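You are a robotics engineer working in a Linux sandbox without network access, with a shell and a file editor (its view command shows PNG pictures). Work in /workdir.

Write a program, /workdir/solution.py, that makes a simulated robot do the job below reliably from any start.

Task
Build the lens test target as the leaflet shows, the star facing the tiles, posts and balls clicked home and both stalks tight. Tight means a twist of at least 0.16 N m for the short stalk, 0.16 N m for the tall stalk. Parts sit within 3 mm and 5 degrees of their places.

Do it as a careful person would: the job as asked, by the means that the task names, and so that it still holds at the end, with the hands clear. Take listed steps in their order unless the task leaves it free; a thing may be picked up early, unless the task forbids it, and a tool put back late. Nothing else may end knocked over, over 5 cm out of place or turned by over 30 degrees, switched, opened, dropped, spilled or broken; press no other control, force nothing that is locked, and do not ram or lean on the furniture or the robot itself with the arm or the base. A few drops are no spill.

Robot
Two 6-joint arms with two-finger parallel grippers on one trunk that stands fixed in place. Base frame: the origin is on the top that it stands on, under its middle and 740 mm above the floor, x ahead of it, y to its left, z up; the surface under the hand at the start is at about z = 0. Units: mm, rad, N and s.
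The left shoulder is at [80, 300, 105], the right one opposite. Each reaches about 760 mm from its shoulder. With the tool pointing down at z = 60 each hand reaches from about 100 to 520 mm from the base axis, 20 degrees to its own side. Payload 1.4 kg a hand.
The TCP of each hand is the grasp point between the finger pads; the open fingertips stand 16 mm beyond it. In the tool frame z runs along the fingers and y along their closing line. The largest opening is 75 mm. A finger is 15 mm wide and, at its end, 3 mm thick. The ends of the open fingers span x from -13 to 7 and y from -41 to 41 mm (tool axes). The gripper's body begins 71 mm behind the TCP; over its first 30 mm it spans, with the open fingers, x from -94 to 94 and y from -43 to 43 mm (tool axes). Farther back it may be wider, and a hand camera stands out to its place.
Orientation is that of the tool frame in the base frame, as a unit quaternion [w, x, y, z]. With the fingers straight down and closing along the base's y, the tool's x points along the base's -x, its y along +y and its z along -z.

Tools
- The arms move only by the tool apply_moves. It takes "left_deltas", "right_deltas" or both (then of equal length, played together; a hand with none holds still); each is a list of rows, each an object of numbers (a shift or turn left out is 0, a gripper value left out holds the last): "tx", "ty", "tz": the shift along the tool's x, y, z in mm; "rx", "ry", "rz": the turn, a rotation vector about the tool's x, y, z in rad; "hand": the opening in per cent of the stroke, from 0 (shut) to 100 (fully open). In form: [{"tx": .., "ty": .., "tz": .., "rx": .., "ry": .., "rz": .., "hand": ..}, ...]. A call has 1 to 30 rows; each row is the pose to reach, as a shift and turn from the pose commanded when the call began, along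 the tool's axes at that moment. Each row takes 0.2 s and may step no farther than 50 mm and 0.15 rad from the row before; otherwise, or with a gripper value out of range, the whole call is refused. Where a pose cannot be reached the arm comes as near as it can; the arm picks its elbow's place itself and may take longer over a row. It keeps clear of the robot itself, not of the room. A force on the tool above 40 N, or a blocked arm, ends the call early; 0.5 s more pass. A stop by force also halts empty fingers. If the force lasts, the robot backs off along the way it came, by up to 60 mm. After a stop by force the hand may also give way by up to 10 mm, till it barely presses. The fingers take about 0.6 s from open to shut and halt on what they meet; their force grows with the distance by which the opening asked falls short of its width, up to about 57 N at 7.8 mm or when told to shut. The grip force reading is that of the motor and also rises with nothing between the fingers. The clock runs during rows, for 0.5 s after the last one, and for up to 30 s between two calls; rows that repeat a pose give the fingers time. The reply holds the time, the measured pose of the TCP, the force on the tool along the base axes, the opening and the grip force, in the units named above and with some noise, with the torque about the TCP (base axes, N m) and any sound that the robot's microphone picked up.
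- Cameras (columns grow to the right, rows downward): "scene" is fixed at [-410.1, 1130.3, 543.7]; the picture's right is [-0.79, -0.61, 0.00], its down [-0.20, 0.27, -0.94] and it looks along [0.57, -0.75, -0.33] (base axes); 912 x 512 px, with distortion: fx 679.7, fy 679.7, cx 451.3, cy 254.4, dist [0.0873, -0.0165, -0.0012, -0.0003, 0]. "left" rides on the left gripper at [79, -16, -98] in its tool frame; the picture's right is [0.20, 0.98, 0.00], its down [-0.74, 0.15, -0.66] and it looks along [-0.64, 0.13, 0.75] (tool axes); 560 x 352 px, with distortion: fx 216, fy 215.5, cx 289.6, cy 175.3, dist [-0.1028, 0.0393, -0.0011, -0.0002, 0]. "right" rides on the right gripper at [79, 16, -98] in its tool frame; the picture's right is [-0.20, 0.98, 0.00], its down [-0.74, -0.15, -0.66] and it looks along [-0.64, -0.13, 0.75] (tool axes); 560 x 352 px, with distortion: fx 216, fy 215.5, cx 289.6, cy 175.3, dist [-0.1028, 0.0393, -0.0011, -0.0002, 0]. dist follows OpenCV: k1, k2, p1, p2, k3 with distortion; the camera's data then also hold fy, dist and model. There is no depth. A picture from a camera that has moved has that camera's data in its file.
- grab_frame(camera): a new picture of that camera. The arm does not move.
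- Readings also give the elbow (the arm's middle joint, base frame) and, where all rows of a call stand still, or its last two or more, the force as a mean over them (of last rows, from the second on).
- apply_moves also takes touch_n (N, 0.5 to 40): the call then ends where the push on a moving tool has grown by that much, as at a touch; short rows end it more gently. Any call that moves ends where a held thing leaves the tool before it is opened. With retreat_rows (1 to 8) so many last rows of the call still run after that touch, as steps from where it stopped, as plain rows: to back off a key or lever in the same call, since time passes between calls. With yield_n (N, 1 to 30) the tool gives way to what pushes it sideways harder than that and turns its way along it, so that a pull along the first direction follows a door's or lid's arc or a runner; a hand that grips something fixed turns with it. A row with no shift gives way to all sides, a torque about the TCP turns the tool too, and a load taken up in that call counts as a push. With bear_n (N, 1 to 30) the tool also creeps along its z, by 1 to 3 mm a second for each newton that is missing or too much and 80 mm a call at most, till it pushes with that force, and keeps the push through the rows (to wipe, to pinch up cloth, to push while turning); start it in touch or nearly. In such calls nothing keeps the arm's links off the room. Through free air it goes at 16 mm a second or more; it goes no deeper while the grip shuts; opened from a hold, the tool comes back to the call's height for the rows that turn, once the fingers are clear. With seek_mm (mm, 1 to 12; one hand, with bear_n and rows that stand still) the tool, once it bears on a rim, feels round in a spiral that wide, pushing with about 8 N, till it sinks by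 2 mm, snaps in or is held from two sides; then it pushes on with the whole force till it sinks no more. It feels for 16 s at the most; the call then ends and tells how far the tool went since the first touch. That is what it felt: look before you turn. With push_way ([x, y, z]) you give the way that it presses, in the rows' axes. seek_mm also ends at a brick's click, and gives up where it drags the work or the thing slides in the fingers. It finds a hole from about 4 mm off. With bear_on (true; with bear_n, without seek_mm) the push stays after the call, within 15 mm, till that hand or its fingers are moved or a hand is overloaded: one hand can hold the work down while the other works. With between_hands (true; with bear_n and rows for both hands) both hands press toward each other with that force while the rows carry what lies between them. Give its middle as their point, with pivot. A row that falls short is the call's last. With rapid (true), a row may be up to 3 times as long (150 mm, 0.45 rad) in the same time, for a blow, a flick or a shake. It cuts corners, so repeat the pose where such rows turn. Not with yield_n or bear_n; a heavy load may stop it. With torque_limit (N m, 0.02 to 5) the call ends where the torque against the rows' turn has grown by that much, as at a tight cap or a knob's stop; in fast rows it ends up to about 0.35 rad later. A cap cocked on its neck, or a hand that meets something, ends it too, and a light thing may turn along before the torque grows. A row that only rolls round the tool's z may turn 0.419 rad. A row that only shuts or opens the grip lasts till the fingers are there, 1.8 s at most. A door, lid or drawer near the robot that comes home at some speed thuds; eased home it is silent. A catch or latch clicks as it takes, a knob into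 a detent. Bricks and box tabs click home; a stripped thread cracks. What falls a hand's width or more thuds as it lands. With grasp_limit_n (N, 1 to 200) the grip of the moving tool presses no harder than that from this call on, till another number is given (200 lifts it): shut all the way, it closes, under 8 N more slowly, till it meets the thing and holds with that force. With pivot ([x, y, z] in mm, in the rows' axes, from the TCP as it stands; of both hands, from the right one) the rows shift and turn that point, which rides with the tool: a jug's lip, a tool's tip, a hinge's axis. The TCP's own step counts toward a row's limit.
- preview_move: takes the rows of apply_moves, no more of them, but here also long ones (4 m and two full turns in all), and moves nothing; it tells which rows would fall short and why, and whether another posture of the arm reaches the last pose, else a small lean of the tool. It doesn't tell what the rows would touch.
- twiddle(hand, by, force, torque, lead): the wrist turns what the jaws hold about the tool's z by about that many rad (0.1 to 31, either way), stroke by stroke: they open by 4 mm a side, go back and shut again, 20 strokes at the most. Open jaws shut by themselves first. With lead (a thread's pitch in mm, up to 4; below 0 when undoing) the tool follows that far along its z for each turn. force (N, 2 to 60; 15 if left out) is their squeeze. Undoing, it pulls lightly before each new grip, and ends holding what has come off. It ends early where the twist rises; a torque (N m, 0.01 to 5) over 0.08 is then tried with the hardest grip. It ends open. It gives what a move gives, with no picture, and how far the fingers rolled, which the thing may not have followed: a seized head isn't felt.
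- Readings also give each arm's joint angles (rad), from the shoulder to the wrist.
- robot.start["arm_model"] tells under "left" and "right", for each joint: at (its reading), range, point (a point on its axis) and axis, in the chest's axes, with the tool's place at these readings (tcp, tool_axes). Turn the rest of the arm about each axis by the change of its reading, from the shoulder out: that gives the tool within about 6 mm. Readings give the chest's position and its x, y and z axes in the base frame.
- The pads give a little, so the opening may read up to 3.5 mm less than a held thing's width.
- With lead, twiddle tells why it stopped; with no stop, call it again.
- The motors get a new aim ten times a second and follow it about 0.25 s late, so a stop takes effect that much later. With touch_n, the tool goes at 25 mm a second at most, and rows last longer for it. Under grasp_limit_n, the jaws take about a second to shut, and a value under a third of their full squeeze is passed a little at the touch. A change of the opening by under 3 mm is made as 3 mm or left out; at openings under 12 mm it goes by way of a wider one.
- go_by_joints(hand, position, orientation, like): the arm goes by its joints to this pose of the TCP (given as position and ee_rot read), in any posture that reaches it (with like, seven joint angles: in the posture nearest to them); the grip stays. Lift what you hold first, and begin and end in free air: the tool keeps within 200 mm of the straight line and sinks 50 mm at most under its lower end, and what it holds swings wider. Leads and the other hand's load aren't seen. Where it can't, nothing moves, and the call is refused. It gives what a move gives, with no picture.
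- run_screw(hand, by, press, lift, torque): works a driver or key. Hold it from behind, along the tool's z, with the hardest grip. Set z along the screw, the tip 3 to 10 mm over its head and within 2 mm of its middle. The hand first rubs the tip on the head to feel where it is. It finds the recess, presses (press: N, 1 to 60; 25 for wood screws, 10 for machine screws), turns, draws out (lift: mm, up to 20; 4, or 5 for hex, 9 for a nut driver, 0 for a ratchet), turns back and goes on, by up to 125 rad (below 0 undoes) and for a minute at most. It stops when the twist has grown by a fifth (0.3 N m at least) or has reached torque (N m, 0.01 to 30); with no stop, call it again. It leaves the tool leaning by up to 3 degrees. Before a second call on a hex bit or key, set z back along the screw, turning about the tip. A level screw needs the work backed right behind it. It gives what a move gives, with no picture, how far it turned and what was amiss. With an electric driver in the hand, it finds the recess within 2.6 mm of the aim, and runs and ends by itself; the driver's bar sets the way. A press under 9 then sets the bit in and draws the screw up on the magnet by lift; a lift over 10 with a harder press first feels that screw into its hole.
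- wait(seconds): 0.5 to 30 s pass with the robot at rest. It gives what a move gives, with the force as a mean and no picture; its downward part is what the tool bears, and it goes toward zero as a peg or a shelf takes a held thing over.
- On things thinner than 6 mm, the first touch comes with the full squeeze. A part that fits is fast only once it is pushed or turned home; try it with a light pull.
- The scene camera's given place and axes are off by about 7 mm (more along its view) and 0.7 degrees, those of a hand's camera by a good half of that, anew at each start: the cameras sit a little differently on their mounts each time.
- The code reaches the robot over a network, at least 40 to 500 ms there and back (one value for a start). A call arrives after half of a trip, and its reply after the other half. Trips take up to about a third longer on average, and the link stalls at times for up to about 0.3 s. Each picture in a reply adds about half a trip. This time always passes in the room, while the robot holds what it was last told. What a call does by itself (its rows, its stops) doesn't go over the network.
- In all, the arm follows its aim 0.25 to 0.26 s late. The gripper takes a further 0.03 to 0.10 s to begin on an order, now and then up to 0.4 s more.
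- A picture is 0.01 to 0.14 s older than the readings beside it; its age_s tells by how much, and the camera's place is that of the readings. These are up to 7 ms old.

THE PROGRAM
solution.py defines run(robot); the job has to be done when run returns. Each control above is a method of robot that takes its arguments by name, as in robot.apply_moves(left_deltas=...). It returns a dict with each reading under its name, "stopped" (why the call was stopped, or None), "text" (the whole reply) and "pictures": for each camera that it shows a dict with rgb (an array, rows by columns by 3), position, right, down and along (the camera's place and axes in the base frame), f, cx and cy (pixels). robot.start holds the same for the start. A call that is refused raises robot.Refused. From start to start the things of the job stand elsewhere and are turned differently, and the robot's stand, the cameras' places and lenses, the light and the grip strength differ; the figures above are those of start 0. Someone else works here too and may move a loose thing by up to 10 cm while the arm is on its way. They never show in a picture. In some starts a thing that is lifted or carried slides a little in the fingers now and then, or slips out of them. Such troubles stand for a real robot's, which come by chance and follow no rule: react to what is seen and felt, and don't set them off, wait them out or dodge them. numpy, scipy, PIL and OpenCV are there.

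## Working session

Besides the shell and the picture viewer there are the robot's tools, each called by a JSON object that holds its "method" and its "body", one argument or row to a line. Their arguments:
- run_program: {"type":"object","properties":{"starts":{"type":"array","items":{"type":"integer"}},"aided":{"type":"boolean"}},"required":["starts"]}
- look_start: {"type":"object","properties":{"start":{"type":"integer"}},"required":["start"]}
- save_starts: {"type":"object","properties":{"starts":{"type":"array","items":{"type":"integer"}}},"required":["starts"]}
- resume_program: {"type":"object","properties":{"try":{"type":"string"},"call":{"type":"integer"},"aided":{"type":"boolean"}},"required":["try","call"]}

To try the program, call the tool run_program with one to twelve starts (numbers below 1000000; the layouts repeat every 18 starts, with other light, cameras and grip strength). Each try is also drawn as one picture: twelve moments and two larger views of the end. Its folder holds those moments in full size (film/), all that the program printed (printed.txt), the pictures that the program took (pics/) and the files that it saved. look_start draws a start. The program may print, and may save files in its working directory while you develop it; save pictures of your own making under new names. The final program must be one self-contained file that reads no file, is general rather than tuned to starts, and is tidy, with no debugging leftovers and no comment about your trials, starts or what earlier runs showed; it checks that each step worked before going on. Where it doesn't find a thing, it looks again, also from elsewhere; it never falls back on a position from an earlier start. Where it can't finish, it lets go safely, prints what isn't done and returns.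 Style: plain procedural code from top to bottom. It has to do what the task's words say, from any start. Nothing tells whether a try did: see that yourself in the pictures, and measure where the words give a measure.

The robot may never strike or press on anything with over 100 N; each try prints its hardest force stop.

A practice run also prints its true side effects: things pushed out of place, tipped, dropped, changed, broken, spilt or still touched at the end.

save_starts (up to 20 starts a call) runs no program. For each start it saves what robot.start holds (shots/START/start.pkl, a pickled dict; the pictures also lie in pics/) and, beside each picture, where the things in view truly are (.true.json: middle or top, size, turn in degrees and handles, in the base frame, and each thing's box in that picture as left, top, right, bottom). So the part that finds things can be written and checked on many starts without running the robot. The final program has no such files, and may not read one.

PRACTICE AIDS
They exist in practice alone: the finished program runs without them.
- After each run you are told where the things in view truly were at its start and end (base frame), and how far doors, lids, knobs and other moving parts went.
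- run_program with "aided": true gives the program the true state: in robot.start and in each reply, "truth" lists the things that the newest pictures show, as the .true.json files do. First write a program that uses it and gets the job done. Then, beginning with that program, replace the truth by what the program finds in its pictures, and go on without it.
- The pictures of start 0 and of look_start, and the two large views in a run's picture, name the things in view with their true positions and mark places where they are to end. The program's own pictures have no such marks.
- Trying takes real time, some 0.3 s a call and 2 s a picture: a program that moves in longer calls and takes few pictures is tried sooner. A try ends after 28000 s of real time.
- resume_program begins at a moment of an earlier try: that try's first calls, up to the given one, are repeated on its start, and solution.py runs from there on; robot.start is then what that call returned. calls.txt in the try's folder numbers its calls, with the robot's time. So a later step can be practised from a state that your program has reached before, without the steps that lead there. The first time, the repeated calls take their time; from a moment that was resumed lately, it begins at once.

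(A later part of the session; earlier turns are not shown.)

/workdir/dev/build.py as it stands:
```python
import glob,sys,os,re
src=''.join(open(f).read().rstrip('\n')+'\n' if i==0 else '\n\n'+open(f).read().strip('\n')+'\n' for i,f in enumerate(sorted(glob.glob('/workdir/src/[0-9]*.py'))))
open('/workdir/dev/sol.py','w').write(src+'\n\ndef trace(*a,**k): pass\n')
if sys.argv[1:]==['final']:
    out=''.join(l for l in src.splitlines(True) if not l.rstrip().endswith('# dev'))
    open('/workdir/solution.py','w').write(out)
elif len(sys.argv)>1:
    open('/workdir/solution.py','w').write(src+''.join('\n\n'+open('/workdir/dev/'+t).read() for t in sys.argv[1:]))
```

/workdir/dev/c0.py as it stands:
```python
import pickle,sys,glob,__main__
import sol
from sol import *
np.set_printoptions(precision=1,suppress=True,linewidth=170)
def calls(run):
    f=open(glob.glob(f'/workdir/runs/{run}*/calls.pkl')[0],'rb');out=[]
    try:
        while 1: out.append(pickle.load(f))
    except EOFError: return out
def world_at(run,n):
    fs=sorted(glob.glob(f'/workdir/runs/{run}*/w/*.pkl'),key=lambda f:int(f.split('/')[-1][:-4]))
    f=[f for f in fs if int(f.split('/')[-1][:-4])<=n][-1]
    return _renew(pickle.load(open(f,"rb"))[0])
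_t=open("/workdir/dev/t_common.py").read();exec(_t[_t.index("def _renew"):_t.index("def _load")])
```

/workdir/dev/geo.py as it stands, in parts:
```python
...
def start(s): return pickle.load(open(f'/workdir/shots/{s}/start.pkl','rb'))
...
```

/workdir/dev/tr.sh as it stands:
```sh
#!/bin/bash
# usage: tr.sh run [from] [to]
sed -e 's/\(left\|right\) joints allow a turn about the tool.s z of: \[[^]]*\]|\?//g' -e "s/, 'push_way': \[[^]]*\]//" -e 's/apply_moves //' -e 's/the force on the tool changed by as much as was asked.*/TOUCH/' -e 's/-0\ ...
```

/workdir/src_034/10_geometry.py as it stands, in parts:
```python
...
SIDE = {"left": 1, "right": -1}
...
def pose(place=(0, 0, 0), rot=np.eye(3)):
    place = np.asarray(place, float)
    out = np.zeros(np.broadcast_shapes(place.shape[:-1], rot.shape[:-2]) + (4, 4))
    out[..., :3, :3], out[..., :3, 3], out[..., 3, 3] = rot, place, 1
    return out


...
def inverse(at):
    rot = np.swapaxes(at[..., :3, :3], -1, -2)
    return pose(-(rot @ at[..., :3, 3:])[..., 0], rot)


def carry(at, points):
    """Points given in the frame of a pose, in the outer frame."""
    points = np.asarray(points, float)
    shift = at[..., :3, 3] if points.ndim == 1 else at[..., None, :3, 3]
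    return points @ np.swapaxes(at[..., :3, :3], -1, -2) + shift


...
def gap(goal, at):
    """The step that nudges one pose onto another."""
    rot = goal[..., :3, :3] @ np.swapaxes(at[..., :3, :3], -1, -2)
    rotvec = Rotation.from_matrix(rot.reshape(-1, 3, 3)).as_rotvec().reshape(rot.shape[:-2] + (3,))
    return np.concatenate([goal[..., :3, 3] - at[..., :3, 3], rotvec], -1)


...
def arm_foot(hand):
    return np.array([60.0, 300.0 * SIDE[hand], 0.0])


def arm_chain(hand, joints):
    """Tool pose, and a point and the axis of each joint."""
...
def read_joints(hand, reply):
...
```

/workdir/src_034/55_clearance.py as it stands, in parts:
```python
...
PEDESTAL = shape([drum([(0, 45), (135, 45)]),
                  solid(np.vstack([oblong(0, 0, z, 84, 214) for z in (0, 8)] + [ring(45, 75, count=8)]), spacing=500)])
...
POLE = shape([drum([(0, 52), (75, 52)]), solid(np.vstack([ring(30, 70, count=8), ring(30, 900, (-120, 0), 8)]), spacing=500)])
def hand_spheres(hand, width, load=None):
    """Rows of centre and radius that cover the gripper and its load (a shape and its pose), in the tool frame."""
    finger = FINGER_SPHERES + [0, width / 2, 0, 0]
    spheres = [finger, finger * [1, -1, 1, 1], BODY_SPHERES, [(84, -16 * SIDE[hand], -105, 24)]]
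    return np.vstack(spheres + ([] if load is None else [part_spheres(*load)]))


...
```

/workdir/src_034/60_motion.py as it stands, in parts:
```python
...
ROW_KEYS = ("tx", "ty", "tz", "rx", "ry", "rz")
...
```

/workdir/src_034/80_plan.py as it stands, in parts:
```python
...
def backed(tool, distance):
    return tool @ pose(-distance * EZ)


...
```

View /workdir/runs/034_start44/film.png

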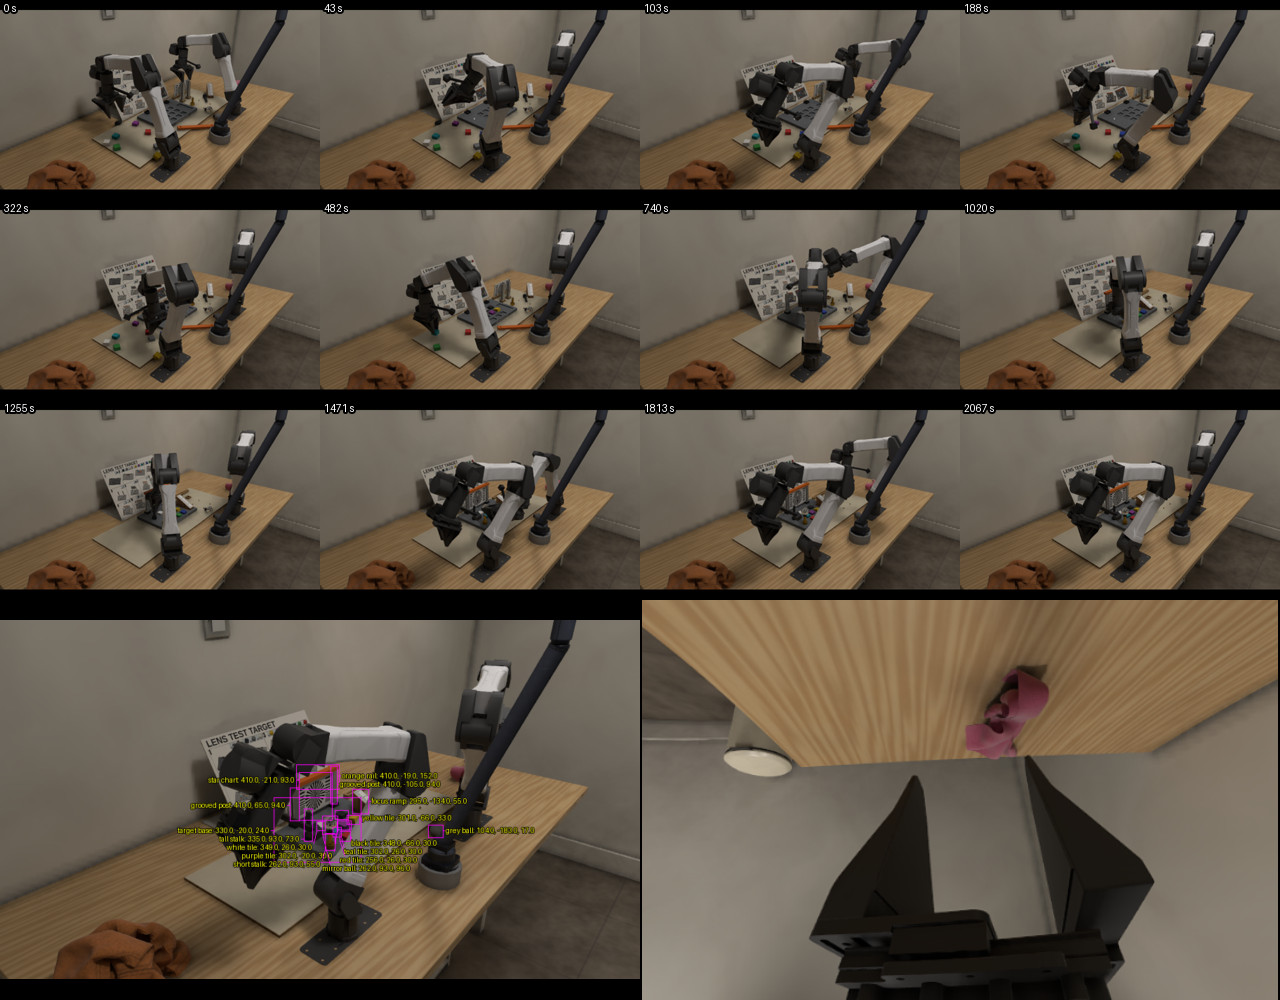

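```bash
cd /workdir/dev; W=150 ./tr.sh 034_start44 158 178 | grep -v "saved\|TROUBLE"; W=150 ./tr.sh 034_start44 718 955 | grep -v "saved\|get clear" | cut -c1-150
```

```text
158 base 0.71 311 [0.6 -0.1 0.5 0 -0.1 0] <v18>
158 seated white tile 0.91 41 free 0.93 <v19>
158 miss white tile [0.1 -0.9 0.2 -2.3 0.7 -0.6]
158 PLAN yellow tile left 17.63 direct [0.2 12.1 21.2] [0.1 -0.9 -0.5]
160 spot yellow tile 0.57 0.86 [0.2 0.2 0.7 -0.9 0.5 0.3] <v20>
161   settle [-0.6 -1.4 -0.4] [-0.3 0 -0.1]
162    > {'touch_n': 12} F [-0.1 1.8 1.4] w 49.90 
162   settle [-1.6 0.9 -0.4] [-0.2 -0.1 0.1]
163   settle [0.0 0.5 0.6] [0.0 0 0]
166 in hand 0.12 29 [0.4 -0.7 -0.1 0 0 0.3] free 0.33 [-6.9 -3.7 1.2 -6.7 15.2 1.8] <v21>
166 SLID
169 base 0.66 296 [0.7 0.1 -0.1 -0.1 -0.2 0.1] <v22>
169 in hand 0.48 45 [0.2 -0.3 0 -0.2 -0.1 -0.3] free 0.88 [1.5 -0.4 -7.0 -0.1 2.6 -0.9] <v23>
169 SLID
170   creep [-0.5 0.1 0.4 0 -0.1 0.7]
171   creep [-1.0 0.4 -2.8 0 0.2 0.5]
172   creep [-0.3 0.8 -3.5 -0.1 0.1 -0.3]
173   creep [0.5 -0.6 -10.0 -0.1 0.1 -0.2]
174 over [1.9 -0.6 0.4 -0.2 -0.7 0.3] F [0.3 0.4 2.1] -> 0.46
175 over [1.9 -0.6 -0.2 -0.3 -0.7 0.3] F [0.8 -3.0 5.1] -> 1.29
175 over [1.9 -0.6 -0.2 -0.3 -0.7 0.3] F [0.8 -3.0 5.1] -> 1.29
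176 over [1.8 -0.4 0.5 -0.2 -0.7 0.4] F [-1.1 3.1 -0.9] -> 0.52
718 PLAN grey ball right 10.05 direct [-8.8 -0.1 28.5] [0.9 0 -0.3]
722 spot grey ball 0.15 0.48 [0.6 -0.2 -0.1 0 0 0] <v149>
722 TROUBLE grey ball the grey ball is not where it was
732 FIND grey ball 0 4 [126.3 -170.9 13.0]
732 PLAN grey ball right 12.53 direct [-7.5 0.8 31.4] [0.8 -0.1 -0.6]
735    > {} F [3.3 -2.5 0.1] w 46.80 right hand out of reach, approached as far as the arm can: row 18 (row 18: the arm would meet the robot's body; s
736 spot grey ball 0.48 0.82 [0.1 -0.6 -0.2 0.2 0.1 0.6] <v150>
737    > {} F [3.3 -1.7 -1.2] w 46.80 right hand out of reach, approached as far as the arm can: row 1 (row 1: the arm would meet the robot's body; sh
737   settle [-7.3 -1.1 -18.6] [0.2 1.7 1.6]
738    > {} F [3.4 -1.6 -0.6] w 46.80 right hand out of reach, approached as far as the arm can: row 1 (row 1: the arm would meet the robot's body; sh
738   settle [-7.2 -1.1 -18.6] [0.2 1.7 1.7]
739    > {} F [2.1 -1.2 0.6] w 46.80 right hand out of reach, approached as far as the arm can: row 1 (row 1: the arm would meet the robot's body; sho
739   settle [-7.2 -1.1 -18.6] [0.2 1.7 1.7]
740    > {} F [1.2 -0.8 -0.4] w 46.80 right hand out of reach, approached as far as the arm can: row 1 (row 1: the arm would meet the robot's body; sh
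740   settle [-7.1 -1.2 -18.6] [0.2 1.6 1.7]
741    > {} F [2.7 -1.6 0.3] w 46.80 right hand out of reach, approached as far as the arm can: row 1 (row 1: the arm would meet the robot's body; sho
741   settle [-7.1 -1.2 -18.6] [0.1 1.6 1.7]
742    > {} F [2.4 -1.0 -0.3] w 46.80 right hand out of reach, approached as far as the arm can: row 1 (row 1: the arm would meet the robot's body; sh
743    > {'touch_n': 12} F [2.6 -1.3 0.5] w 46.80 right hand out of reach, approached as far as the arm can: row 1 (row 1: the arm would meet the robo
743   settle [3.7 -2.3 -40.0] [0.1 1.6 1.7]
744    > {} F [2.0 -1.3 0.9] w 46.80 right hand out of reach, approached as far as the arm can: row 1 (row 1: the arm would meet the robot's body; sho
744   settle [3.8 -2.3 -40.1] [0.2 1.6 1.7]
745    > {} F [2.8 -0.9 0.5] w 46.80 right hand out of reach, approached as far as the arm can: row 1 (row 1: the arm would meet the robot's body; sho
745   settle [3.8 -2.4 -40.1] [0.2 1.6 1.7]
746    > {} F [2.0 -0.3 1.2] w 46.80 right hand out of reach, approached as far as the arm can: row 1 (row 1: the arm would meet the robot's body; sho
746   settle [3.8 -2.4 -40.1] [0.2 1.6 1.7]
747    > {} F [2.4 -0.2 0.2] w 46.80 right hand out of reach, approached as far as the arm can: row 1 (row 1: the arm would meet the robot's body; sho
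747   settle [3.8 -2.4 -40.1] [0.2 1.6 1.7]
748    > {} F [2.0 -1.1 0.2] w 46.80 right hand out of reach, approached as far as the arm can: row 1 (row 1: the arm would meet the robot's body; sho
751    > {} F [-1.1 4.9 1.2] w 46.80 right hand out of reach, approached as far as the arm can: row 1 (row 1: the arm would meet the robot's body; sho
751 TROUBLE grey ball the fingers did not get the grey ball
764 FIND grey ball 0 4 [126.1 -171.2 13.0]
764 PLAN grey ball left 13.54 direct [-8.1 -0.5 30.4] [0.9 0.1 -0.3]
766    > {} F [2.7 15.1 -2.7] w 46.00 left hand out of reach, approached as far as the arm can: row 8 (row 8: the arm would meet the other arm; short 
766 TROUBLE grey ball the left arm was held up (it fell short)
766 travel left 2
767    > {} F [-1.4 9.9 -2.9] w 46.00 the left forearm leant on something, up to 18 N
779 FIND grey ball 0 4 [126.3 -171.1 13.0]
779 PLAN grey ball right 13.48 direct [-6.2 -0.4 33.0] [0.8 0 -0.6]
781    > {} F [0.0 0 2.1] w 46.80 right hand out of reach, approached as far as the arm can: row 16 (row 16: the arm would meet the robot's body; shor
782 spot grey ball 0.26 0.52 [0.2 2.0 0 0.6 -0.2 2.7] <v151>
783    > {} F [0.8 -1.0 -0.9] w 46.80 right hand out of reach, approached as far as the arm can: row 1 (row 1: the arm would meet the robot's body; sh
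783   settle [-8.3 -2.4 -21.1] [0.6 -2.0 6.5]
784    > {} F [0.9 1.3 0.9] w 46.80 right hand out of reach, approached as far as the arm can: row 1 (row 1: the arm would meet the robot's body; shor
784   settle [-8.2 -2.4 -21.1] [0.6 -2.0 6.5]
785    > {} F [0.2 0.4 0.4] w 46.80 right hand out of reach, approached as far as the arm can: row 1 (row 1: the arm would meet the robot's body; shor
785   settle [-8.2 -2.4 -21.0] [0.6 -2.0 6.5]
786    > {} F [0.6 1.2 2.0] w 46.80 right hand out of reach, approached as far as the arm can: row 1 (row 1: the arm would meet the robot's body; shor
786   settle [-8.2 -2.4 -21.0] [0.6 -2.0 6.5]
787    > {} F [0.8 1.2 0] w 46.80 right hand out of reach, approached as far as the arm can: row 1 (row 1: the arm would meet the robot's body; short 
787   settle [-8.2 -2.3 -21.0] [0.6 -2.0 6.5]
788    > {} F [0.3 0.9 0.2] w 46.80 right hand out of reach, approached as far as the arm can: row 1 (row 1: the arm would meet the robot's body; shor
789    > {'touch_n': 12} F [0.7 0.1 1.2] w 46.80 right hand out of reach, approached as far as the arm can: row 1 (row 1: the arm would meet the robot
789   settle [2.9 -2.5 -40.3] [0.2 -1.9 6.2]
790    > {} F [1.2 -0.4 1.7] w 46.80 right hand out of reach, approached as far as the arm can: row 1 (row 1: the arm would meet the robot's body; sho
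790   settle [2.9 -2.4 -40.3] [0.3 -1.9 6.1]
791    > {} F [0.0 -1.0 1.9] w 46.80 right hand out of reach, approached as far as the arm can: row 1 (row 1: the arm would meet the robot's body; sho
791   settle [2.9 -2.4 -40.2] [0.3 -1.9 6.1]
792    > {} F [-0.2 -0.4 1.9] w 46.80 right hand out of reach, approached as far as the arm can: row 1 (row 1: the arm would meet the robot's body; sh
792   settle [2.9 -2.3 -40.2] [0.4 -1.9 6.1]
793    > {} F [0.3 -0.5 1.3] w 46.80 right hand out of reach, approached as far as the arm can: row 1 (row 1: the arm would meet the robot's body; sho
793   settle [2.9 -2.3 -40.2] [0.4 -1.9 6.1]
794    > {} F [-0.2 0.1 0] w 46.80 right hand out of reach, approached as far as the arm can: row 1 (row 1: the arm would meet the robot's body; short
797    > {} F [0.2 2.2 2.1] w 46.50 right hand out of reach, approached as far as the arm can: row 1 (row 1: the arm would meet the robot's body; shor
797 TROUBLE grey ball the fingers did not get the grey ball
807 FIND grey ball 0 4 [126.0 -170.8 13.0]
807 PLAN grey ball left 11.77 direct [-8.7 -2.3 25.3] [1.0 0.3 0]
810 spot grey ball 0.16 0.51 [-0.7 -0.1 -0.7 0.4 0 1.6] <v152>
810 TROUBLE grey ball the grey ball is not where it was
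821 FIND grey ball 0 4 [126.3 -170.7 13.0]
821 PLAN grey ball right 13.45 direct [-8.3 -4.2 27.7] [0.9 0.4 -0.3]
825 spot grey ball 0.33 0.52 [0.7 -0.5 0.1 0 0 0.2] <v153>
826   settle [0.4 0.2 -2.1] [0.7 -0.1 -0.1]
827    > {'touch_n': 12} F [-1.7 0.6 0.7] w 59.50 right hand out of reach, approached as far as the arm can: row 3 (row 3: the arm would meet the robo
827   settle [0.5 -6.0 -15.4] [0.6 -0.1 -0.1]
828    > {} F [-1.1 0.8 2.3] w 59.50 right hand out of reach, approached as far as the arm can: row 1 (row 1: the arm would meet the robot's body; sho
828   settle [0.5 -5.9 -15.4] [0.6 -0.1 -0.1]
829    > {} F [-1.2 -0.5 1.5] w 59.50 right hand out of reach, approached as far as the arm can: row 1 (row 1: the arm would meet the robot's body; sh
829   settle [0.4 -5.9 -15.4] [0.6 -0.1 -0.1]
830    > {} F [-0.4 -0.7 1.7] w 59.50 right hand out of reach, approached as far as the arm can: row 1 (row 1: the arm would meet the robot's body; sh
830   settle [0.4 -5.9 -15.4] [0.6 -0.1 -0.1]
831    > {} F [-0.5 0 1.8] w 59.50 right hand out of reach, approached as far as the arm can: row 1 (row 1: the arm would meet the robot's body; short
831   settle [0.4 -5.7 -15.3] [0.7 -0.1 -0.1]
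832    > {} F [-1.3 -0.4 1.4] w 59.50 right hand out of reach, approached as far as the arm can: row 1 (row 1: the arm would meet the robot's body; sh
835 TROUBLE grey ball the fingers did not get the grey ball
847 FIND grey ball 0 4 [128.0 -193.3 13.0]
847 PLAN grey ball right 19.80 direct [-9.0 -3.4 25.5] [1.0 0.2 0]
851 spot grey ball 0.44 0.62 [0.5 -0.6 -0.4 0.4 0.1 1.2] <v154>
852    > {} F [0.6 2.6 0.9] w 59.30 right hand out of reach, approached as far as the arm can: row 2 (row 2: the arm would meet the robot's body; shor
852   settle [-0.8 -1.6 -7.4] [0.4 -0.1 0.4]
853    > {} F [1.3 2.0 1.2] w 59.30 right hand out of reach, approached as far as the arm can: row 1 (row 1: the arm would meet the robot's body; shor
853   settle [-0.8 -1.6 -7.3] [0.4 -0.1 0.4]
854    > {} F [0.6 1.5 -0.1] w 59.30 right hand out of reach, approached as far as the arm can: row 1 (row 1: the arm would meet the robot's body; sho
854   settle [-0.8 -1.5 -7.3] [0.4 -0.1 0.4]
855    > {} F [0.9 0.5 1.0] w 59.30 right hand out of reach, approached as far as the arm can: row 1 (row 1: the arm would meet the robot's body; shor
855   settle [-0.8 -1.5 -7.3] [0.5 -0.2 0.4]
856    > {} F [0.8 1.3 0] w 59.30 right hand out of reach, approached as far as the arm can: row 1 (row 1: the arm would meet the robot's body; short 
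856   settle [-0.8 -1.5 -7.3] [0.5 -0.2 0.4]
857    > {} F [0.7 1.5 0.1] w 59.30 right hand out of reach, approached as far as the arm can: row 1 (row 1: the arm would meet the robot's body; shor
858    > {'touch_n': 12} F [-0.3 1.1 1.4] w 59.30 right hand out of reach, approached as far as the arm can: row 1 (row 1: the arm would meet the robo
858   settle [-8.2 -6.5 -29.6] [0.5 -0.2 0.4]
859    > {} F [0.3 1.7 -0.1] w 59.30 right hand out of reach, approached as far as the arm can: row 1 (row 1: the arm would meet the robot's body; sho
859   settle [-8.2 -6.4 -29.6] [0.5 -0.1 0.4]
860    > {} F [1.3 1.2 0.8] w 59.30 right hand out of reach, approached as far as the arm can: row 1 (row 1: the arm would meet the robot's body; shor
860   settle [-8.1 -6.4 -29.6] [0.5 -0.2 0.4]
861    > {} F [0.7 0.5 0.4] w 59.30 right hand out of reach, approached as far as the arm can: row 1 (row 1: the arm would meet the robot's body; shor
861   settle [-8.1 -6.4 -29.5] [0.5 -0.2 0.4]
862    > {} F [0.8 -0.6 0.1] w 59.30 right hand out of reach, approached as far as the arm can: row 1 (row 1: the arm would meet the robot's body; sho
862   settle [-8.1 -6.4 -29.5] [0.5 -0.2 0.4]
863    > {} F [0.5 0.7 0.4] w 59.30 right hand out of reach, approached as far as the arm can: row 1 (row 1: the arm would meet the robot's body; shor
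866 TROUBLE grey ball the fingers did not get the grey ball
877 FIND grey ball 0 4 [128.7 -193.0 13.0]
877 PLAN grey ball left 14.46 direct [-7.4 -4.6 31.0] [0.8 0.3 -0.5]
879 spot grey ball 0.28 0.50 [-1.5 -1.7 -0.5 -0.5 1.5 -5.0] <v155>
880    > {} F [-1.5 5.0 -0.2] w 60.10 left hand out of reach, approached as far as the arm can: row 2 (row 2: the arm would meet the robot's body; sho
880   settle [0 -1.6 -3.5] [-0.3 0.1 -1.5]
881   settle [-0.3 -1.5 -3.6] [-0.3 0.1 -1.5]
882   settle [-0.3 -1.5 -3.7] [-0.3 0.1 -1.5]
883    > {} F [-1.6 3.8 -1.0] w 60.10 left hand out of reach, approached as far as the arm can: row 1 (row 1: the arm would meet the robot's body; sho
883   settle [-0.4 -1.4 -3.7] [-0.3 0.1 -1.5]
884   settle [-0.4 -1.4 -3.7] [-0.3 0.1 -1.5]
886    > {'touch_n': 12} F [-1.3 2.8 -1.2] w 60.10 left hand out of reach, approached as far as the arm can: row 1 (row 1: the arm would meet the robo
886   settle [-1.0 -12.2 -25.2] [-0.3 0.2 -1.4]
887    > {} F [-0.7 3.4 -0.9] w 60.10 left hand out of reach, approached as far as the arm can: row 1 (row 1: the arm would meet the robot's body; sho
887   settle [-1.0 -12.1 -25.2] [-0.3 0.2 -1.4]
888    > {} F [-0.7 3.6 1.3] w 60.10 left hand out of reach, approached as far as the arm can: row 1 (row 1: the arm would meet the robot's body; shor
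888   settle [-1.0 -12.1 -25.2] [-0.3 0.2 -1.4]
889    > {} F [-1.4 3.3 -0.5] w 60.10 left hand out of reach, approached as far as the arm can: row 1 (row 1: the arm would meet the robot's body; sho
889   settle [-1.0 -12.1 -25.2] [-0.3 0.2 -1.4]
890    > {} F [-1.1 1.6 0.1] w 60.10 left hand out of reach, approached as far as the arm can: row 1 (row 1: the arm would meet the robot's body; shor
890   settle [-1.1 -12.0 -25.1] [-0.3 0.2 -1.4]
891    > {} F [-0.8 2.4 0.4] w 60.10 left hand out of reach, approached as far as the arm can: row 1 (row 1: the arm would meet the robot's body; shor
894 TROUBLE grey ball the fingers did not get the grey ball
906 FIND grey ball 0 4 [128.7 -193.5 13.0]
906 PLAN grey ball left 19.13 direct [-7.6 -5.4 29.6] [0.9 0.4 -0.3]
908 spot grey ball 0.34 0.63 [-0.6 1.7 -0.6 0.4 0.5 0.2] <v156>
909   settle [-1.0 -1.4 -0.7] [0.1 0.3 0.4]
910   settle [-1.3 0.8 0.9] [-0.2 0.2 0.4]
911   settle [-1.3 0.8 0.8] [-0.2 0.2 0.4]
912   settle [-0.2 -1.5 1.7] [-0.3 0.2 0.2]
913   settle [0.0 -0.9 1.3] [-0.3 0 0]
914    > {'touch_n': 12} F [0.3 -1.8 -0.2] w 59.30 left hand out of reach, approached as far as the arm can: row 1 (row 1: the arm would meet the robo
914   settle [-2.4 -10.5 -20.6] [-0.3 0 0]
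915    > {} F [0.5 -1.8 -1.1] w 59.30 left hand out of reach, approached as far as the arm can: row 1 (row 1: the arm would meet the robot's body; sho
915   settle [-2.5 -10.4 -20.6] [-0.3 0 0]
916    > {} F [0.2 -1.4 0.2] w 59.30 left hand out of reach, approached as far as the arm can: row 1 (row 1: the arm would meet the robot's body; shor
916   settle [-2.5 -10.4 -20.6] [-0.3 0 0]
917    > {} F [0.4 -0.8 -0.4] w 59.30 left hand out of reach, approached as far as the arm can: row 1 (row 1: the arm would meet the robot's body; sho
917   settle [-2.5 -10.4 -20.7] [-0.3 0 0]
918    > {} F [0.8 -1.3 -0.3] w 59.30 left hand out of reach, approached as far as the arm can: row 1 (row 1: the arm would meet the robot's body; sho
918   settle [-2.5 -10.3 -20.7] [-0.3 0 0]
919    > {} F [0.0 -0.7 -0.6] w 59.30 left hand out of reach, approached as far as the arm can: row 1 (row 1: the arm would meet the robot's body; sho
922 TROUBLE grey ball the fingers did not get the grey ball
933 FIND grey ball 0 4 [128.6 -193.2 13.0]
933 PLAN grey ball right 19.02 direct [-8.6 -4.3 29.7] [0.8 0.4 -0.5]
937 spot grey ball 0.51 0.70 [0.9 -0.6 -0.2 0.1 0.1 0.3] <v157>
938    > {} F [-0.4 2.4 0.1] w 59.30 right hand out of reach, approached as far as the arm can: row 2 (row 2: the arm would meet the robot's body; sho
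938   settle [1.8 -2.2 -7.4] [0.4 -0.3 0]
939    > {} F [-0.6 1.6 1.4] w 59.30 right hand out of reach, approached as far as the arm can: row 1 (row 1: the arm would meet the robot's body; sho
939   settle [1.7 -2.2 -7.1] [0.4 -0.3 0]
940    > {} F [-1.0 0.4 0.4] w 59.30 right hand out of reach, approached as far as the arm can: row 1 (row 1: the arm would meet the robot's body; sho
940   settle [1.7 -2.2 -7.1] [0.4 -0.3 0]
941    > {} F [-0.5 0.7 0.8] w 59.30 right hand out of reach, approached as far as the arm can: row 1 (row 1: the arm would meet the robot's body; sho
941   settle [1.2 -2.1 -6.4] [0.4 -0.3 0]
942    > {} F [0.3 -1.2 0] w 59.30 right hand out of reach, approached as far as the arm can: row 1 (row 1: the arm would meet the robot's body; short
942   settle [0.5 -1.7 -4.7] [0.4 -0.1 0.1]
944    > {'touch_n': 12} F [-0.4 -0.6 0.4] w 59.30 right hand out of reach, approached as far as the arm can: row 1 (row 1: the arm would meet the rob
944   settle [2.6 -13.4 -25.6] [0.4 -0.1 0.1]
945    > {} F [-2.3 -1.4 -0.2] w 59.30 right hand out of reach, approached as far as the arm can: row 1 (row 1: the arm would meet the robot's body; s
945   settle [2.6 -13.4 -25.6] [0.4 -0.1 0.1]
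946    > {} F [-0.3 -0.2 0.5] w 59.30 right hand out of reach, approached as far as the arm can: row 1 (row 1: the arm would meet the robot's body; sh
946   settle [2.6 -13.4 -25.6] [0.4 0 0]
947    > {} F [0.0 -0.8 -0.1] w 59.30 right hand out of reach, approached as far as the arm can: row 1 (row 1: the arm would meet the robot's body; sh
947   settle [2.6 -13.4 -25.6] [0.4 0 0]
948    > {} F [-0.9 -0.4 0.5] w 59.30 right hand out of reach, approached as far as the arm can: row 1 (row 1: the arm would meet the robot's body; sh
948   settle [2.6 -13.5 -25.6] [0.4 0 0]
949    > {} F [0.8 -0.1 -0.2] w 59.30 right hand out of reach, approached as far as the arm can: row 1 (row 1: the arm would meet the robot's body; sh
952 TROUBLE grey ball the fingers did not get the grey ball
```

```bash
cd /workdir/dev; cat t_common.py t_full.py; cat mb.py; grep -l preview_move *.py; grep -h -m1 "preview_move" ../runs/*/calls.txt | head -3; grep "^735 " ../runs/034_start44/trace.txt | cut -c1-600
```

```text
import pickle as _pk, time as _tm, os as _os, json as _js
_log = open('trace.txt', 'w'); _N = [0, 0]
def _fmt(a):
    if isinstance(a, (float, np.floating)): return '%.2f' % a
    if isinstance(a, np.ndarray): return '[' + ' '.join('%.1f' % x for x in a.ravel()) + ']'
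    return str(a)
def trace(*a, view=None, items=()):
    tag = ''
    if view is not None:
        _N[1] += 1; tag = ' <v%d>' % _N[1]; _os.makedirs('v', exist_ok=True)
        d = {k: x for k, x in vars(view).items() if k not in ('tint', 'screens', 'blockers')}
        names = {id(BASE): 'BASE'}; names.update({id(p.form): p.name for p in _W[0].parts})
        _pk.dump((d, view.screens[0][1], [(names.get(id(f), f), at) for f, at in items]), open('v/%d.pkl' % _N[1], 'wb'))
    _log.write('%d ' % _N[0] + ' '.join(map(_fmt, a)) + tag + '\n'); _log.flush()
class _Proxy:
    def __init__(s, r): s._r = r; s.start = r.start; s.Refused = r.Refused; s.f = open('replies.txt', 'w'); s.p = open('calls.pkl', 'wb')
    def __getattr__(s, k):
        def call(**kw):
            t = _tm.time(); r = getattr(s._r, k)(**kw); _N[0] += 1
            _pk.dump((_N[0], k, kw, {a: b for a, b in r.items() if a != 'pictures'}), s.p); s.p.flush()
            opt = {a: b for a, b in kw.items() if not a.endswith('deltas')}
            s.f.write('#%d %s %s (%.1fs real)\n%s\n' % (_N[0], k, opt, _tm.time() - t, r['text'])); s.f.flush()
            extra = [l for l in r['text'].splitlines() if not l.startswith(('clock', 'left_', 'right_', 'chest'))]
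            if k != 'grab_frame':
                h = 'left' if 'left_deltas' in kw or kw.get('hand') == 'left' else 'right'
                if opt or r['stopped'] or len(extra) > 1: trace('   >', k, opt, 'F', np.array(r[h + '_force']), 'w', r[h + '_width'], '|'.join(extra)[:330])
            return r
        return call
_W = [None]
def _save(world, tag):
    r, m = world.robot, world.mishaps; world.robot = world.mishaps = None; _os.makedirs('w', exist_ok=True)
    _pk.dump((world, _N[0]), open('w/%d.pkl' % _N[0], 'wb')); world.robot, world.mishaps = r, m; trace('== saved', tag)
def _renew(world):
    olds = {p.name: p for p in world.parts}; world.parts = []
    for new in new_parts():
        old = olds[new.name]; keep = {k: getattr(old, k) for k in ('at', 'placed', 'last', 'lost', 'fast', 'shunned') if hasattr(old, k)}
        keep.setdefault('fast', old.placed and old.kind in FASTENINGS)
        old.__dict__.pop('grips', None); old.__dict__.update(vars(new), **keep); world.parts.append(old); grips_of(old)
    for arm in world.arms.values(): arm.balks = getattr(arm, 'balks', 0)
    world.astray = getattr(world, 'astray', False)
    world.mat = getattr(world, 'mat', world.base); world.snaps = getattr(world, 'snaps', 0)
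    world.trunk = [(POLE, np.eye(4))] + [(PEDESTAL, pose(arm_foot(hand))) for hand in SIDE]
    world.floors = [(TABLE, np.eye(4)), (MAT, world.mat), (HOLDERS, world.mat), (BASE, world.base)]
    world.fixtures = world.trunk + [(LEAFLET, world.mat), (OUTSKIRTS, world.mat)]
    return world
def _load(path, robot):
    world, n = _pk.load(open(path, 'rb')); world.robot = robot; world.mishaps = (Failed, robot.Refused, ValueError); _N[0] = n; _renew(world)
    for arm in world.arms.values(): arm.joints = read_joints(arm.name, robot.start) if 'left_position' in robot.start else arm.joints
    return world
_CFG = _js.load(open('/workdir/dev/cfg.json')) if _os.path.exists('/workdir/dev/cfg.json') else {}
import traceback as _tb
_run,_survey,_new_world,_build_in=run,survey,new_world,build_in
def run(robot):
    global survey,new_world,build_in
    robot=_Proxy(robot)
    def new_world(robot):
        _W[0]=_load(_CFG['resume'],robot) if _CFG.get('resume') else _new_world(robot)
        return _W[0]
    if _CFG.get('resume'): survey=lambda world: None
    def build_in(world,part):
        k=world.parts.index(part)
        if k>_CFG.get('upto',99): raise Failed('enough')
        if k in _CFG.get('parts',range(18)) and not (part.placed and (part.fast or part.kind not in FASTENINGS)): _build_in(world,part)
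    try: _run(robot)
    except Exception:
        trace(_tb.format_exc().replace('\n','\n%d '%_N[0]));print('CRASH',_tb.format_exc()[-200:])
    _save(_W[0],'end')
from c0 import *
import re
trunk=[(POLE,np.eye(4))]+[(PEDESTAL,pose(arm_foot(h))) for h in SIDE]
for d in sorted(glob.glob('/workdir/runs/0[2-9]*')):
    run=d.split('/')[-1]
    if len(sys.argv)>1 and not any(a in run for a in sys.argv[1:]): continue
    try: C=calls(run)
    except Exception: continue
    last=None;least=[]
    for n,k,kw,r in C:
        if 'left_width' not in r or k!='apply_moves': continue
        m=re.search(r'(left|right) hand out of reach.*?\((.*?)\)',r.get('text',''))
        hand='left' if 'left_deltas' in kw else 'right'
        j=read_joints(hand,r);tool=arm_chain(hand,j)[0];h=hand_spheres(hand,r[hand+'_width'])
        S=np.vstack([np.c_[carry(tool,h[:,:3]),h[:,3]],np.c_[link_centres(hand,j),LINK_RADII]])
        G=np.array([distances(f,carry(inverse(at),S[:,:3]),200)-S[:,3] for f,at in trunk]);t,i=np.unravel_index(G.argmin(),G.shape)
        s='%d %s gap %.0f to %d by %s at %s'%(n,hand,G.min(),t,h[i].round() if i<len(h) else 'link%d'%(i-len(h)),S[i,:3].round())
        if m and 'body' in m[2]:
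            if last is None or last<n-2: print(run,'MET',s)
            last=n
        else: least.append((G.min(),s))
    for g,s in sorted(least)[:1]:
        if g<25: print(run,'   ok',s)
115 136.1 s preview_move
735    > apply_moves {} F [3.3 -2.5 0.1] w 46.80 right hand out of reach, approached as far as the arm can: row 18 (row 18: the arm would meet the robot's body; short by 10.0 mm and 0.035 rad)|right joints allow a turn about the tool's z of: [0.0, -0.524]
```

```bash
cd /workdir/runs; f=$(grep -l "preview_move" */calls.txt | head -1); echo $f; d=$(dirname $f); grep -A12 "preview_move" $d/replies.txt | head -40; grep -n "preview" $d/solution.py | head; cd ../dev; python3 mb.py 034 033 032 | head -50
```

```text
006_start3/calls.txt
41:    r=robot.preview_move(left_deltas=[{'tz':-20},{'tz':-200}]);pr(r)
032_start36    ok 658 right gap 14 to 2 by [ 6. 30. 14.  1.] at [  67. -178.   12.]
032_start37    ok 46 right gap 18 to 0 by link10 at [ 49.  25. 292.]
032_start38    ok 22 left gap 17 to 0 by link9 at [ 49.  -1. 333.]
032_start39    ok 172 left gap 17 to 1 by [  84.  -16. -105.   24.] at [ 43. 384. 155.]
032_start40    ok 22 left gap 18 to 0 by link10 at [ 48. -26. 293.]
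032_start46 MET 379 right gap 15 to 2 by [  84.   16. -105.   24.] at [  80. -198.   71.]
032_start46 MET 395 right gap 15 to 2 by [  84.   16. -105.   24.] at [  80. -198.   71.]
032_start46    ok 393 right gap 15 to 2 by [  84.   16. -105.   24.] at [  80. -198.   71.]
033_start41    ok 47 right gap 17 to 0 by link10 at [ 47.  25. 294.]
033_start42    ok 142 left gap 9 to 1 by link0 at [ -5. 248. 188.]
033_start43    ok 633 right gap 14 to 0 by [-68.  52. -54.   4.] at [ -1. -70.  88.]
033_start55    ok 834 left gap 2 to 2 by [-58. -47. -43.   3.] at [ 108. -286.  140.]
033_start56    ok 827 right gap 9 to 0 by [-85.  36. -75.  11.] at [60. 39. 83.]
033_start57    ok 22 left gap 18 to 0 by link10 at [ 49. -23. 293.]
034_start44 MET 735 right gap 34 to 2 by [-13.  27.   8.   1.] at [  91. -195.   61.]
034_start44 MET 751 right gap 33 to 2 by [-7. 26. 14.  1.] at [  95. -192.   56.]
034_start44 MET 781 right gap 30 to 2 by [  6. -26.  14.   1.] at [  93. -198.   58.]
034_start44 MET 797 right gap 27 to 2 by [  6. -26.  14.   1.] at [  92. -199.   54.]
034_start44 MET 827 right gap 15 to 0 by link10 at [ 61. -31. 169.]
034_start44 MET 852 right gap 29 to 2 by [ 6. 33. 14.  1.] at [  97. -206.   61.]
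034_start44 MET 880 left gap 30 to 0 by [  84.  -16. -105.   24.] at [ 38. -69. 130.]
034_start44 MET 883 left gap 30 to 0 by [  84.  -16. -105.   24.] at [ 39. -69. 130.]
034_start44 MET 886 left gap 30 to 0 by [  84.  -16. -105.   24.] at [ 39. -69. 130.]
034_start44 MET 914 left gap 31 to 2 by [ -7. -33.  14.   1.] at [  85. -190.   52.]
034_start44 MET 938 right gap 4 to 0 by link10 at [ 58. -11. 158.]
034_start44    ok 952 right gap 2 to 0 by link10 at [ 58.  -6. 166.]
034_start45    ok 145 left gap 18 to 1 by [  84.  -16. -105.   24.] at [147. 300. 154.]
034_start47    ok 22 left gap 15 to 0 by link10 at [ 46. -22. 295.]
034_start48    ok 753 left gap 5 to 2 by [  6. -38. -13.   2.] at [ 110. -261.   54.]
034_start49    ok 22 left gap 16 to 0 by link10 at [ 47. -25. 293.]
034_start50    ok 22 left gap 17 to 0 by link9 at [ 49.  -3. 330.]
034_start51    ok 22 left gap 17 to 0 by link10 at [ 49. -24. 291.]
034_start52    ok 124 left gap 15 to 1 by [ 6. 23.  1.  1.] at [117. 205.  23.]
034_start53    ok 22 left gap 18 to 0 by link9 at [ 49.  -5. 333.]
034_start54    ok 23 left gap 16 to 0 by link10 at [ 48. -23. 293.]
034_start58    ok 47 right gap 14 to 0 by link10 at [ 45.  22. 293.]
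034_start59    ok 22 left gap 20 to 0 by link9 at [ 51.  -5. 334.]grep: 006_start3/replies.txt: No such file or directory
```

```bash
cd /workdir/dev; cat ../runs/006_start3/printed.txt | grep -i -A6 "row\|preview" | head -30 | cut -c1-400; cat > m44.py <<'E'
from c0 import *
C={c[0]:c for c in calls('034_start44')}
trunk=[(POLE,np.eye(4))]+[(PEDESTAL,pose(arm_foot(h))) for h in SIDE]
for n in (735,751,781,797,827,852,880,914,938,952):
    _,k,kw,r=C[n];hand='left' if 'left_deltas' in kw else 'right'
    j=read_joints(hand,r);tool,pts,_=arm_chain(hand,j);h=hand_spheres(hand,r[hand+'_width'])
    print(n,hand,(j*10).round(),'tcp',tool[:3,3],'z',tool[:3,2]*10,'x',tool[:3,0]*10,'wrist',pts[4],'knuckle',pts[3],'cam',carry(tool,h[-1,:3]))
E
python3 m44.py
```

```text
!! stopped in row 3 (left hand): the force on the tool changed by as much as was asked; the commanded pose now lies on the row's line, as far along as the tool got []
!! stopped in row 3 (left hand): the force on the tool changed by as much as was asked; the commanded pose now lies on the row's line, as far along as the tool got []
!! stopped in row 4 (left hand): the force on the tool changed by as much as was asked; the commanded pose now lies on the row's line, as far along as the tool got []
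!! stopped in row 1 (left hand): the force on the tool passed its limit at 43 N (the readings are from after the stop); the commanded pose is now the measured one []
735 right [21. -2. 24. 13. -4.  9.] tcp [ 100.7 -168.    73. ] z [ 4.9 -0.8 -8.7] x [ 8.7 -0.8  4.9] wrist [ -18.3 -151.   196.1] knuckle [ -29.5 -129.8  266. ] cam [ 120.8 -181.7  206.2]
751 right [21. -2. 24. 13. -4.  9.] tcp [  97.4 -165.5   70.8] z [ 4.7 -0.7 -8.8] x [ 8.7 -0.8  4.8] wrist [ -19.6 -150.   195.9] knuckle [ -30.3 -129.9  266.3] cam [ 119.6 -181.1  203.5]
781 right [ 15.  -5.  24.  13.  -4. -17.] tcp [  96.6 -171.    71.6] z [ 4.1 -1.1 -9.1] x [-9.   1.3 -4.2] wrist [  67.7 -158.7  240.7] knuckle [  68.1 -151.6  314.4] cam [ -19.1 -132.5  130.4]
797 right [ 15.  -5.  24.  13.  -4. -17.] tcp [  95.7 -172.5   68.4] z [ 4.2 -1.1 -9. ] x [-9.   1.2 -4.3] wrist [  66.1 -159.6  237.4] knuckle [  66.4 -152.2  311. ] cam [ -20.7 -135.2  126.6]
827 right [16.  0. 23. 13. -0. 13.] tcp [ 105.5 -162.7   48. ] z [ 0.1 -4.2 -9.1] x [ 9.7 -2.1  1.1] wrist [ 61.  -83.3 194. ] knuckle [ 61.2 -52.  261. ] cam [ 182.4 -149.9  158.8]
852 right [12. -1. 22. 14.  2. 12.] tcp [ 119.5 -177.7   61. ] z [-3.3 -2.5 -9.1] x [ 6.6 -7.5 -0.4] wrist [ 145.3 -103.7  214.1] knuckle [156.1 -78.9 283. ] cam [ 198.6 -224.8  160.3]
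880 left [-14.   5.  15.   7.  -1.   6.] tcp [ 106.3 -160.7   56.8] z [-0.2 -4.5 -8.9] x [-6.9  6.5 -3.1] wrist [ 139.9 -114.5  219.1] knuckle [133.7 -82.6 285.5] cam [ 38.4 -68.9 129.6]
914 left [-14.   6.  14.   8.  -2.   5.] tcp [ 107.5 -161.6   52.6] z [-1.1 -3.9 -9.1] x [-6.1  7.5 -2.5] wrist [ 153.2 -129.9  215.4] knuckle [ 147.5 -103.5  284.3] cam [ 55.4 -66.  133.1]
938 right [16.  1. 22. 14. -1. 10.] tcp [ 108.3 -166.7   62.8] z [ 0.8 -5.2 -8.5] x [ 8.2 -4.5  3.5] wrist [ 58.6 -60.3 188.5] knuckle [ 58.4 -21.5 251.6] cam [ 159.9 -161.   187.8]
952 right [16.  1. 21. 14. -1. 10.] tcp [ 108.9 -159.6   69. ] z [ 0.9 -5.1 -8.6] x [ 8.2 -4.5  3.5] wrist [ 58.1 -55.4 196.1] knuckle [ 57.8 -17.5 259.7] cam [ 159.9 -155.5  194.4]
```

```bash
cd /workdir/dev; cat > t_prev.py <<'E'
def run(robot):
    import time
    j0=read_joints('right',robot.start);t0=arm_chain('right',j0)[0]
    def rows(tools,w):
        return [dict(zip(ROW_KEYS,s.tolist()),hand=100*w/75) for s in gap(inverse(t0)@tools,np.eye(4))]
    j=np.array([2.1,-.2,2.4,1.3,-.4,.9]);t=arm_chain('right',j)[0]
    for tools in ([backed(t,-30)],[backed(t,80),backed(t,40),backed(t,0),backed(t,-20),backed(t,-40)],[backed(t,-30),backed(t,80)]):
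        s=time.time()
        try:
            r=robot.preview_move(right_deltas=rows(np.array(tools),47));print({k:v for k,v in r.items() if k!='pictures'},time.time()-s)
        except robot.Refused as e: print('refused',e)
    print(robot.start['arm_model'].keys(), [k for k in robot.start])
E
python3 build.py t_prev.py
```

```text
(no output)
```

{"method": "run_program", "body": {
  "starts": [44],
  "aided": true
}}

```text
start 44: the program ran to its end; ended at 1 s after 3 calls; force stops 0; side effects: none; picture: runs/035_start44/film.png
truly, at the start (base frame, mm): target base middle [330.0, -20.0, 24.0], turned -90.0 degrees; white tile middle [373.0, 383.0, 17.0], turned -55.0 degrees; grey tile middle [175.0, 256.0, 17.0], turned -117.0 degrees; black tile middle [474.0, 227.0, 14.0], turned -62.0 degrees; teal tile middle [381.0, 323.0, 17.0], turned -163.0 degrees; purple tile middle [393.0, 178.0, 17.0], turned 19.0 degrees; yellow tile middle [133.0, 304.0, 13.0], turned 98.0 degrees; red tile middle [286.0, 196.0, 17.0], turned 133.0 degrees; green tile middle [310.0, 377.0, 17.0], turned -118.0 degrees; star chart middle [432.0, -290.0, 59.0], turned -90.0 degrees; orange rail middle [132.0, -5.0, 13.0], turned 51.0 degrees; focus ramp middle [288.0, -420.0, 42.0], turned -143.0 degrees; grooved post middle [370.0, -220.0, 74.0], turned -90.0 degrees; grooved post middle [370.0, -285.0, 74.0], turned -90.0 degrees; short stalk middle [295.0, -220.0, 35.0], turned -90.0 degrees; mirror ball middle [172.0, -200.0, 25.0], turned -80.0 degrees
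truly, at the end (base frame, mm): target base middle [330.0, -20.0, 24.0], turned -90.0 degrees; white tile middle [373.0, 383.0, 17.0], turned -55.0 degrees; grey tile middle [175.0, 256.0, 17.0], turned -117.0 degrees; black tile middle [474.0, 227.0, 14.0], turned -62.0 degrees; teal tile middle [381.0, 323.0, 17.0], turned -163.0 degrees; purple tile middle [393.0, 178.0, 17.0], turned 19.0 degrees; yellow tile middle [133.0, 304.0, 13.0], turned 98.0 degrees; red tile middle [286.0, 196.0, 17.0], turned 133.0 degrees; green tile middle [310.0, 377.0, 17.0], turned -118.0 degrees; star chart middle [432.0, -290.0, 59.0], turned -90.0 degrees; orange rail middle [132.0, -5.0, 13.0], turned 51.0 degrees; focus ramp middle [288.0, -420.0, 42.0], turned -143.0 degrees; grooved post middle [370.0, -220.0, 74.0], turned -90.0 degrees; grooved post middle [370.0, -285.0, 74.0], turned -90.0 degrees; short stalk middle [295.0, -220.0, 35.0], turned -90.0 degrees; mirror ball middle [172.0, -200.0, 25.0], turned -80.0 degrees
oot_top_z': [8.0, 40.0]}, {'name': 'white tile', 'centre': [373.0, 383.0, 17.0], 'size': [28.0, 28.0, 18.0], 'yaw': -55.0, 'tilt': 0, 'foot_top_z': [8.0, 26.0]}, {'name': 'grey tile', 'centre': [175.0, 256.0, 17.0], 'size': [28.0, 28.0, 18.0], 'yaw': -117.0, 'tilt': 0, 'foot_top_z': [8.0, 26.0]}, {'name': 'black tile', 'centre': [474.0, 227.0, 14.0], 'size': [28.0, 28.0, 18.0], 'yaw': -62.0, 'tilt': 20, 'foot_top_z': [-1.0, 29.0]}, {'name': 'teal tile', 'centre': [381.0, 323.0, 17.0], 'size': [28.0, 28.0, 18.0], 'yaw': -163.0, 'tilt': 0, 'foot_top_z': [8.0, 26.0]}, {'name': 'purple tile', 'centre': [393.0, 178.0, 17.0], 'size': [28.0, 28.0, 18.0], 'yaw': 19.0, 'tilt': 0, 'foot_top_z': [8.0, 26.0]}, {'name': 'yellow tile', 'centre': [133.0, 304.0, 13.0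], 'size': [28.0, 28.0, 18.0], 'yaw': 98.0, 'tilt': 24, 'foot_top_z': [0.0, 27.0]}, {'name': 'red tile', 'centre': [286.0, 196.0, 17.0], 'size': [28.0, 28.0, 18.0], 'yaw': 133.0, 'tilt': 0, 'foot_top_z': [8.0, 26.0]}, {'name': 'green tile', 'centre': [310.0, 377.0, 17.0], 'size': [28.0, 28.0, 18.0], 'yaw': -118.0, 'tilt': 0, 'foot_top_z': [8.0, 26.0]}, {'name': 'star chart', 'centre': [432.0, -290.0, 59.0], 'size': [158.0, 4.0, 102.0], 'yaw': -90.0, 'tilt': 4, 'foot_top_z': [8.0, 110.0]}, {'name': 'orange rail', 'centre': [132.0, -5.0, 13.0], 'size': [200.0, 20.0, 12.0], 'yaw': 51.0, 'tilt': 6, 'foot_top_z': [0.0, 26.0]}, {'name': 'focus ramp', 'centre': [288.0, -420.0, 42.0], 'size': [36.0, 100.0, 68.0], 'yaw': -143.0, 'tilt': 0, 'foot_top_z': [8.0, 76.0]}, {'name': 'grooved post', 'centre': [370.0, -220.0, 74.0], 'size': [20.0, 16.0, 131.0], 'yaw': -90.0, 'tilt': 0, 'foot_top_z': [8.0, 139.0]}, {'name': 'grooved post', 'centre': [370.0, -285.0, 74.0], 'size': [20.0, 16.0, 131.0], 'yaw': -90.0, 'tilt': 0, 'foot_top_z': [8.0, 139.0]}, {'name': 'short stalk', 'centre': [295.0, -220.0, 35.0], 'size': [25.0, 25.0, 54.0], 'yaw': -90.0, 'tilt': 0, 'foot_top_z': [8.0, 62.0]}, {'name': 'mirror ball', 'centre': [172.0, -200.0, 25.0], 'size': [38.0, 36.0, 45.0], 'yaw': -80.0, 'tilt': 77, 'foot_top_z': [2.0, 47.0]}]} 0.18849730491638184
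dict_keys(['left', 'right']) ['stopped', 'text', 'clock', 'left_position', 'left_ee_rot', 'left_force', 'left_moment', 'left_width', 'left_grip_force', 'left_joint angles', 'left_elbow', 'right_position', 'right_ee_rot', 'right_force', 'right_moment', 'right_width', 'right_grip_force', 'right_joint angles', 'right_elbow', 'chest position', 'chest axes', 'truth', 'pictures', 'arm_model']
```

```bash
cd /workdir/runs/035_start44; sed "s/'truth': \[.*\]}/.../" printed.txt | cut -c1-900
```

```text
{'stopped': None, 'text': "right hand would fall short: row 1 (row 1: the arm would meet the robot's body; short by 51.0 mm and 0.471 rad; no clear posture reaches the last pose from here)", 'right hand would fall short': "row 1 (row 1: the arm would meet the robot's body; short by 51.0 mm and 0.471 rad; no clear posture reaches the last pose from here)", ... 0.18973016738891602
{'stopped': None, 'text': 'right hand would fall short: row 1, 4, 5 (row 1: joint 4 at its end (1 is at the shoulder); short by 108.0 mm and 0.873 rad; no clear posture reaches the last pose from here)', 'right hand would fall short': 'row 1, 4, 5 (row 1: joint 4 at its end (1 is at the shoulder); short by 108.0 mm and 0.873 rad; no clear posture reaches the last pose from here)', ... 0.17931127548217773
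{'stopped': None, 'text': "right hand would fall short: row 1, 2 (row 1: the arm would meet the robot's body; short by 51.0 mm and 0.471 rad; no clear posture reaches the last pose from here; it does with the tool turned by [0.175, 0.175, 0.087] rad about the base axes)", 'right hand would fall short': "row 1, 2 (row 1: the arm would meet the robot's body; short by 51.0 mm and 0.471 rad; no clear posture reaches the last pose from here; it does with the tool turned by [0.175, 0.175, 0.087] rad about the base axes)", ... 0.18849730491638184
dict_keys(['left', 'right']) ['stopped', 'text', 'clock', 'left_position', 'left_ee_rot', 'left_force', 'left_moment', 'left_width', 'left_grip_force', 'left_joint angles', 'left_elbow', 'right_position', 'right_ee_rot', 'right_force', 'right_moment', 'right_width', 'right_grip_force', 'right_joint angles', 'right_elbow', 'chest position', 'chest axes', 'truth', 'pictures', 'arm_model']
```

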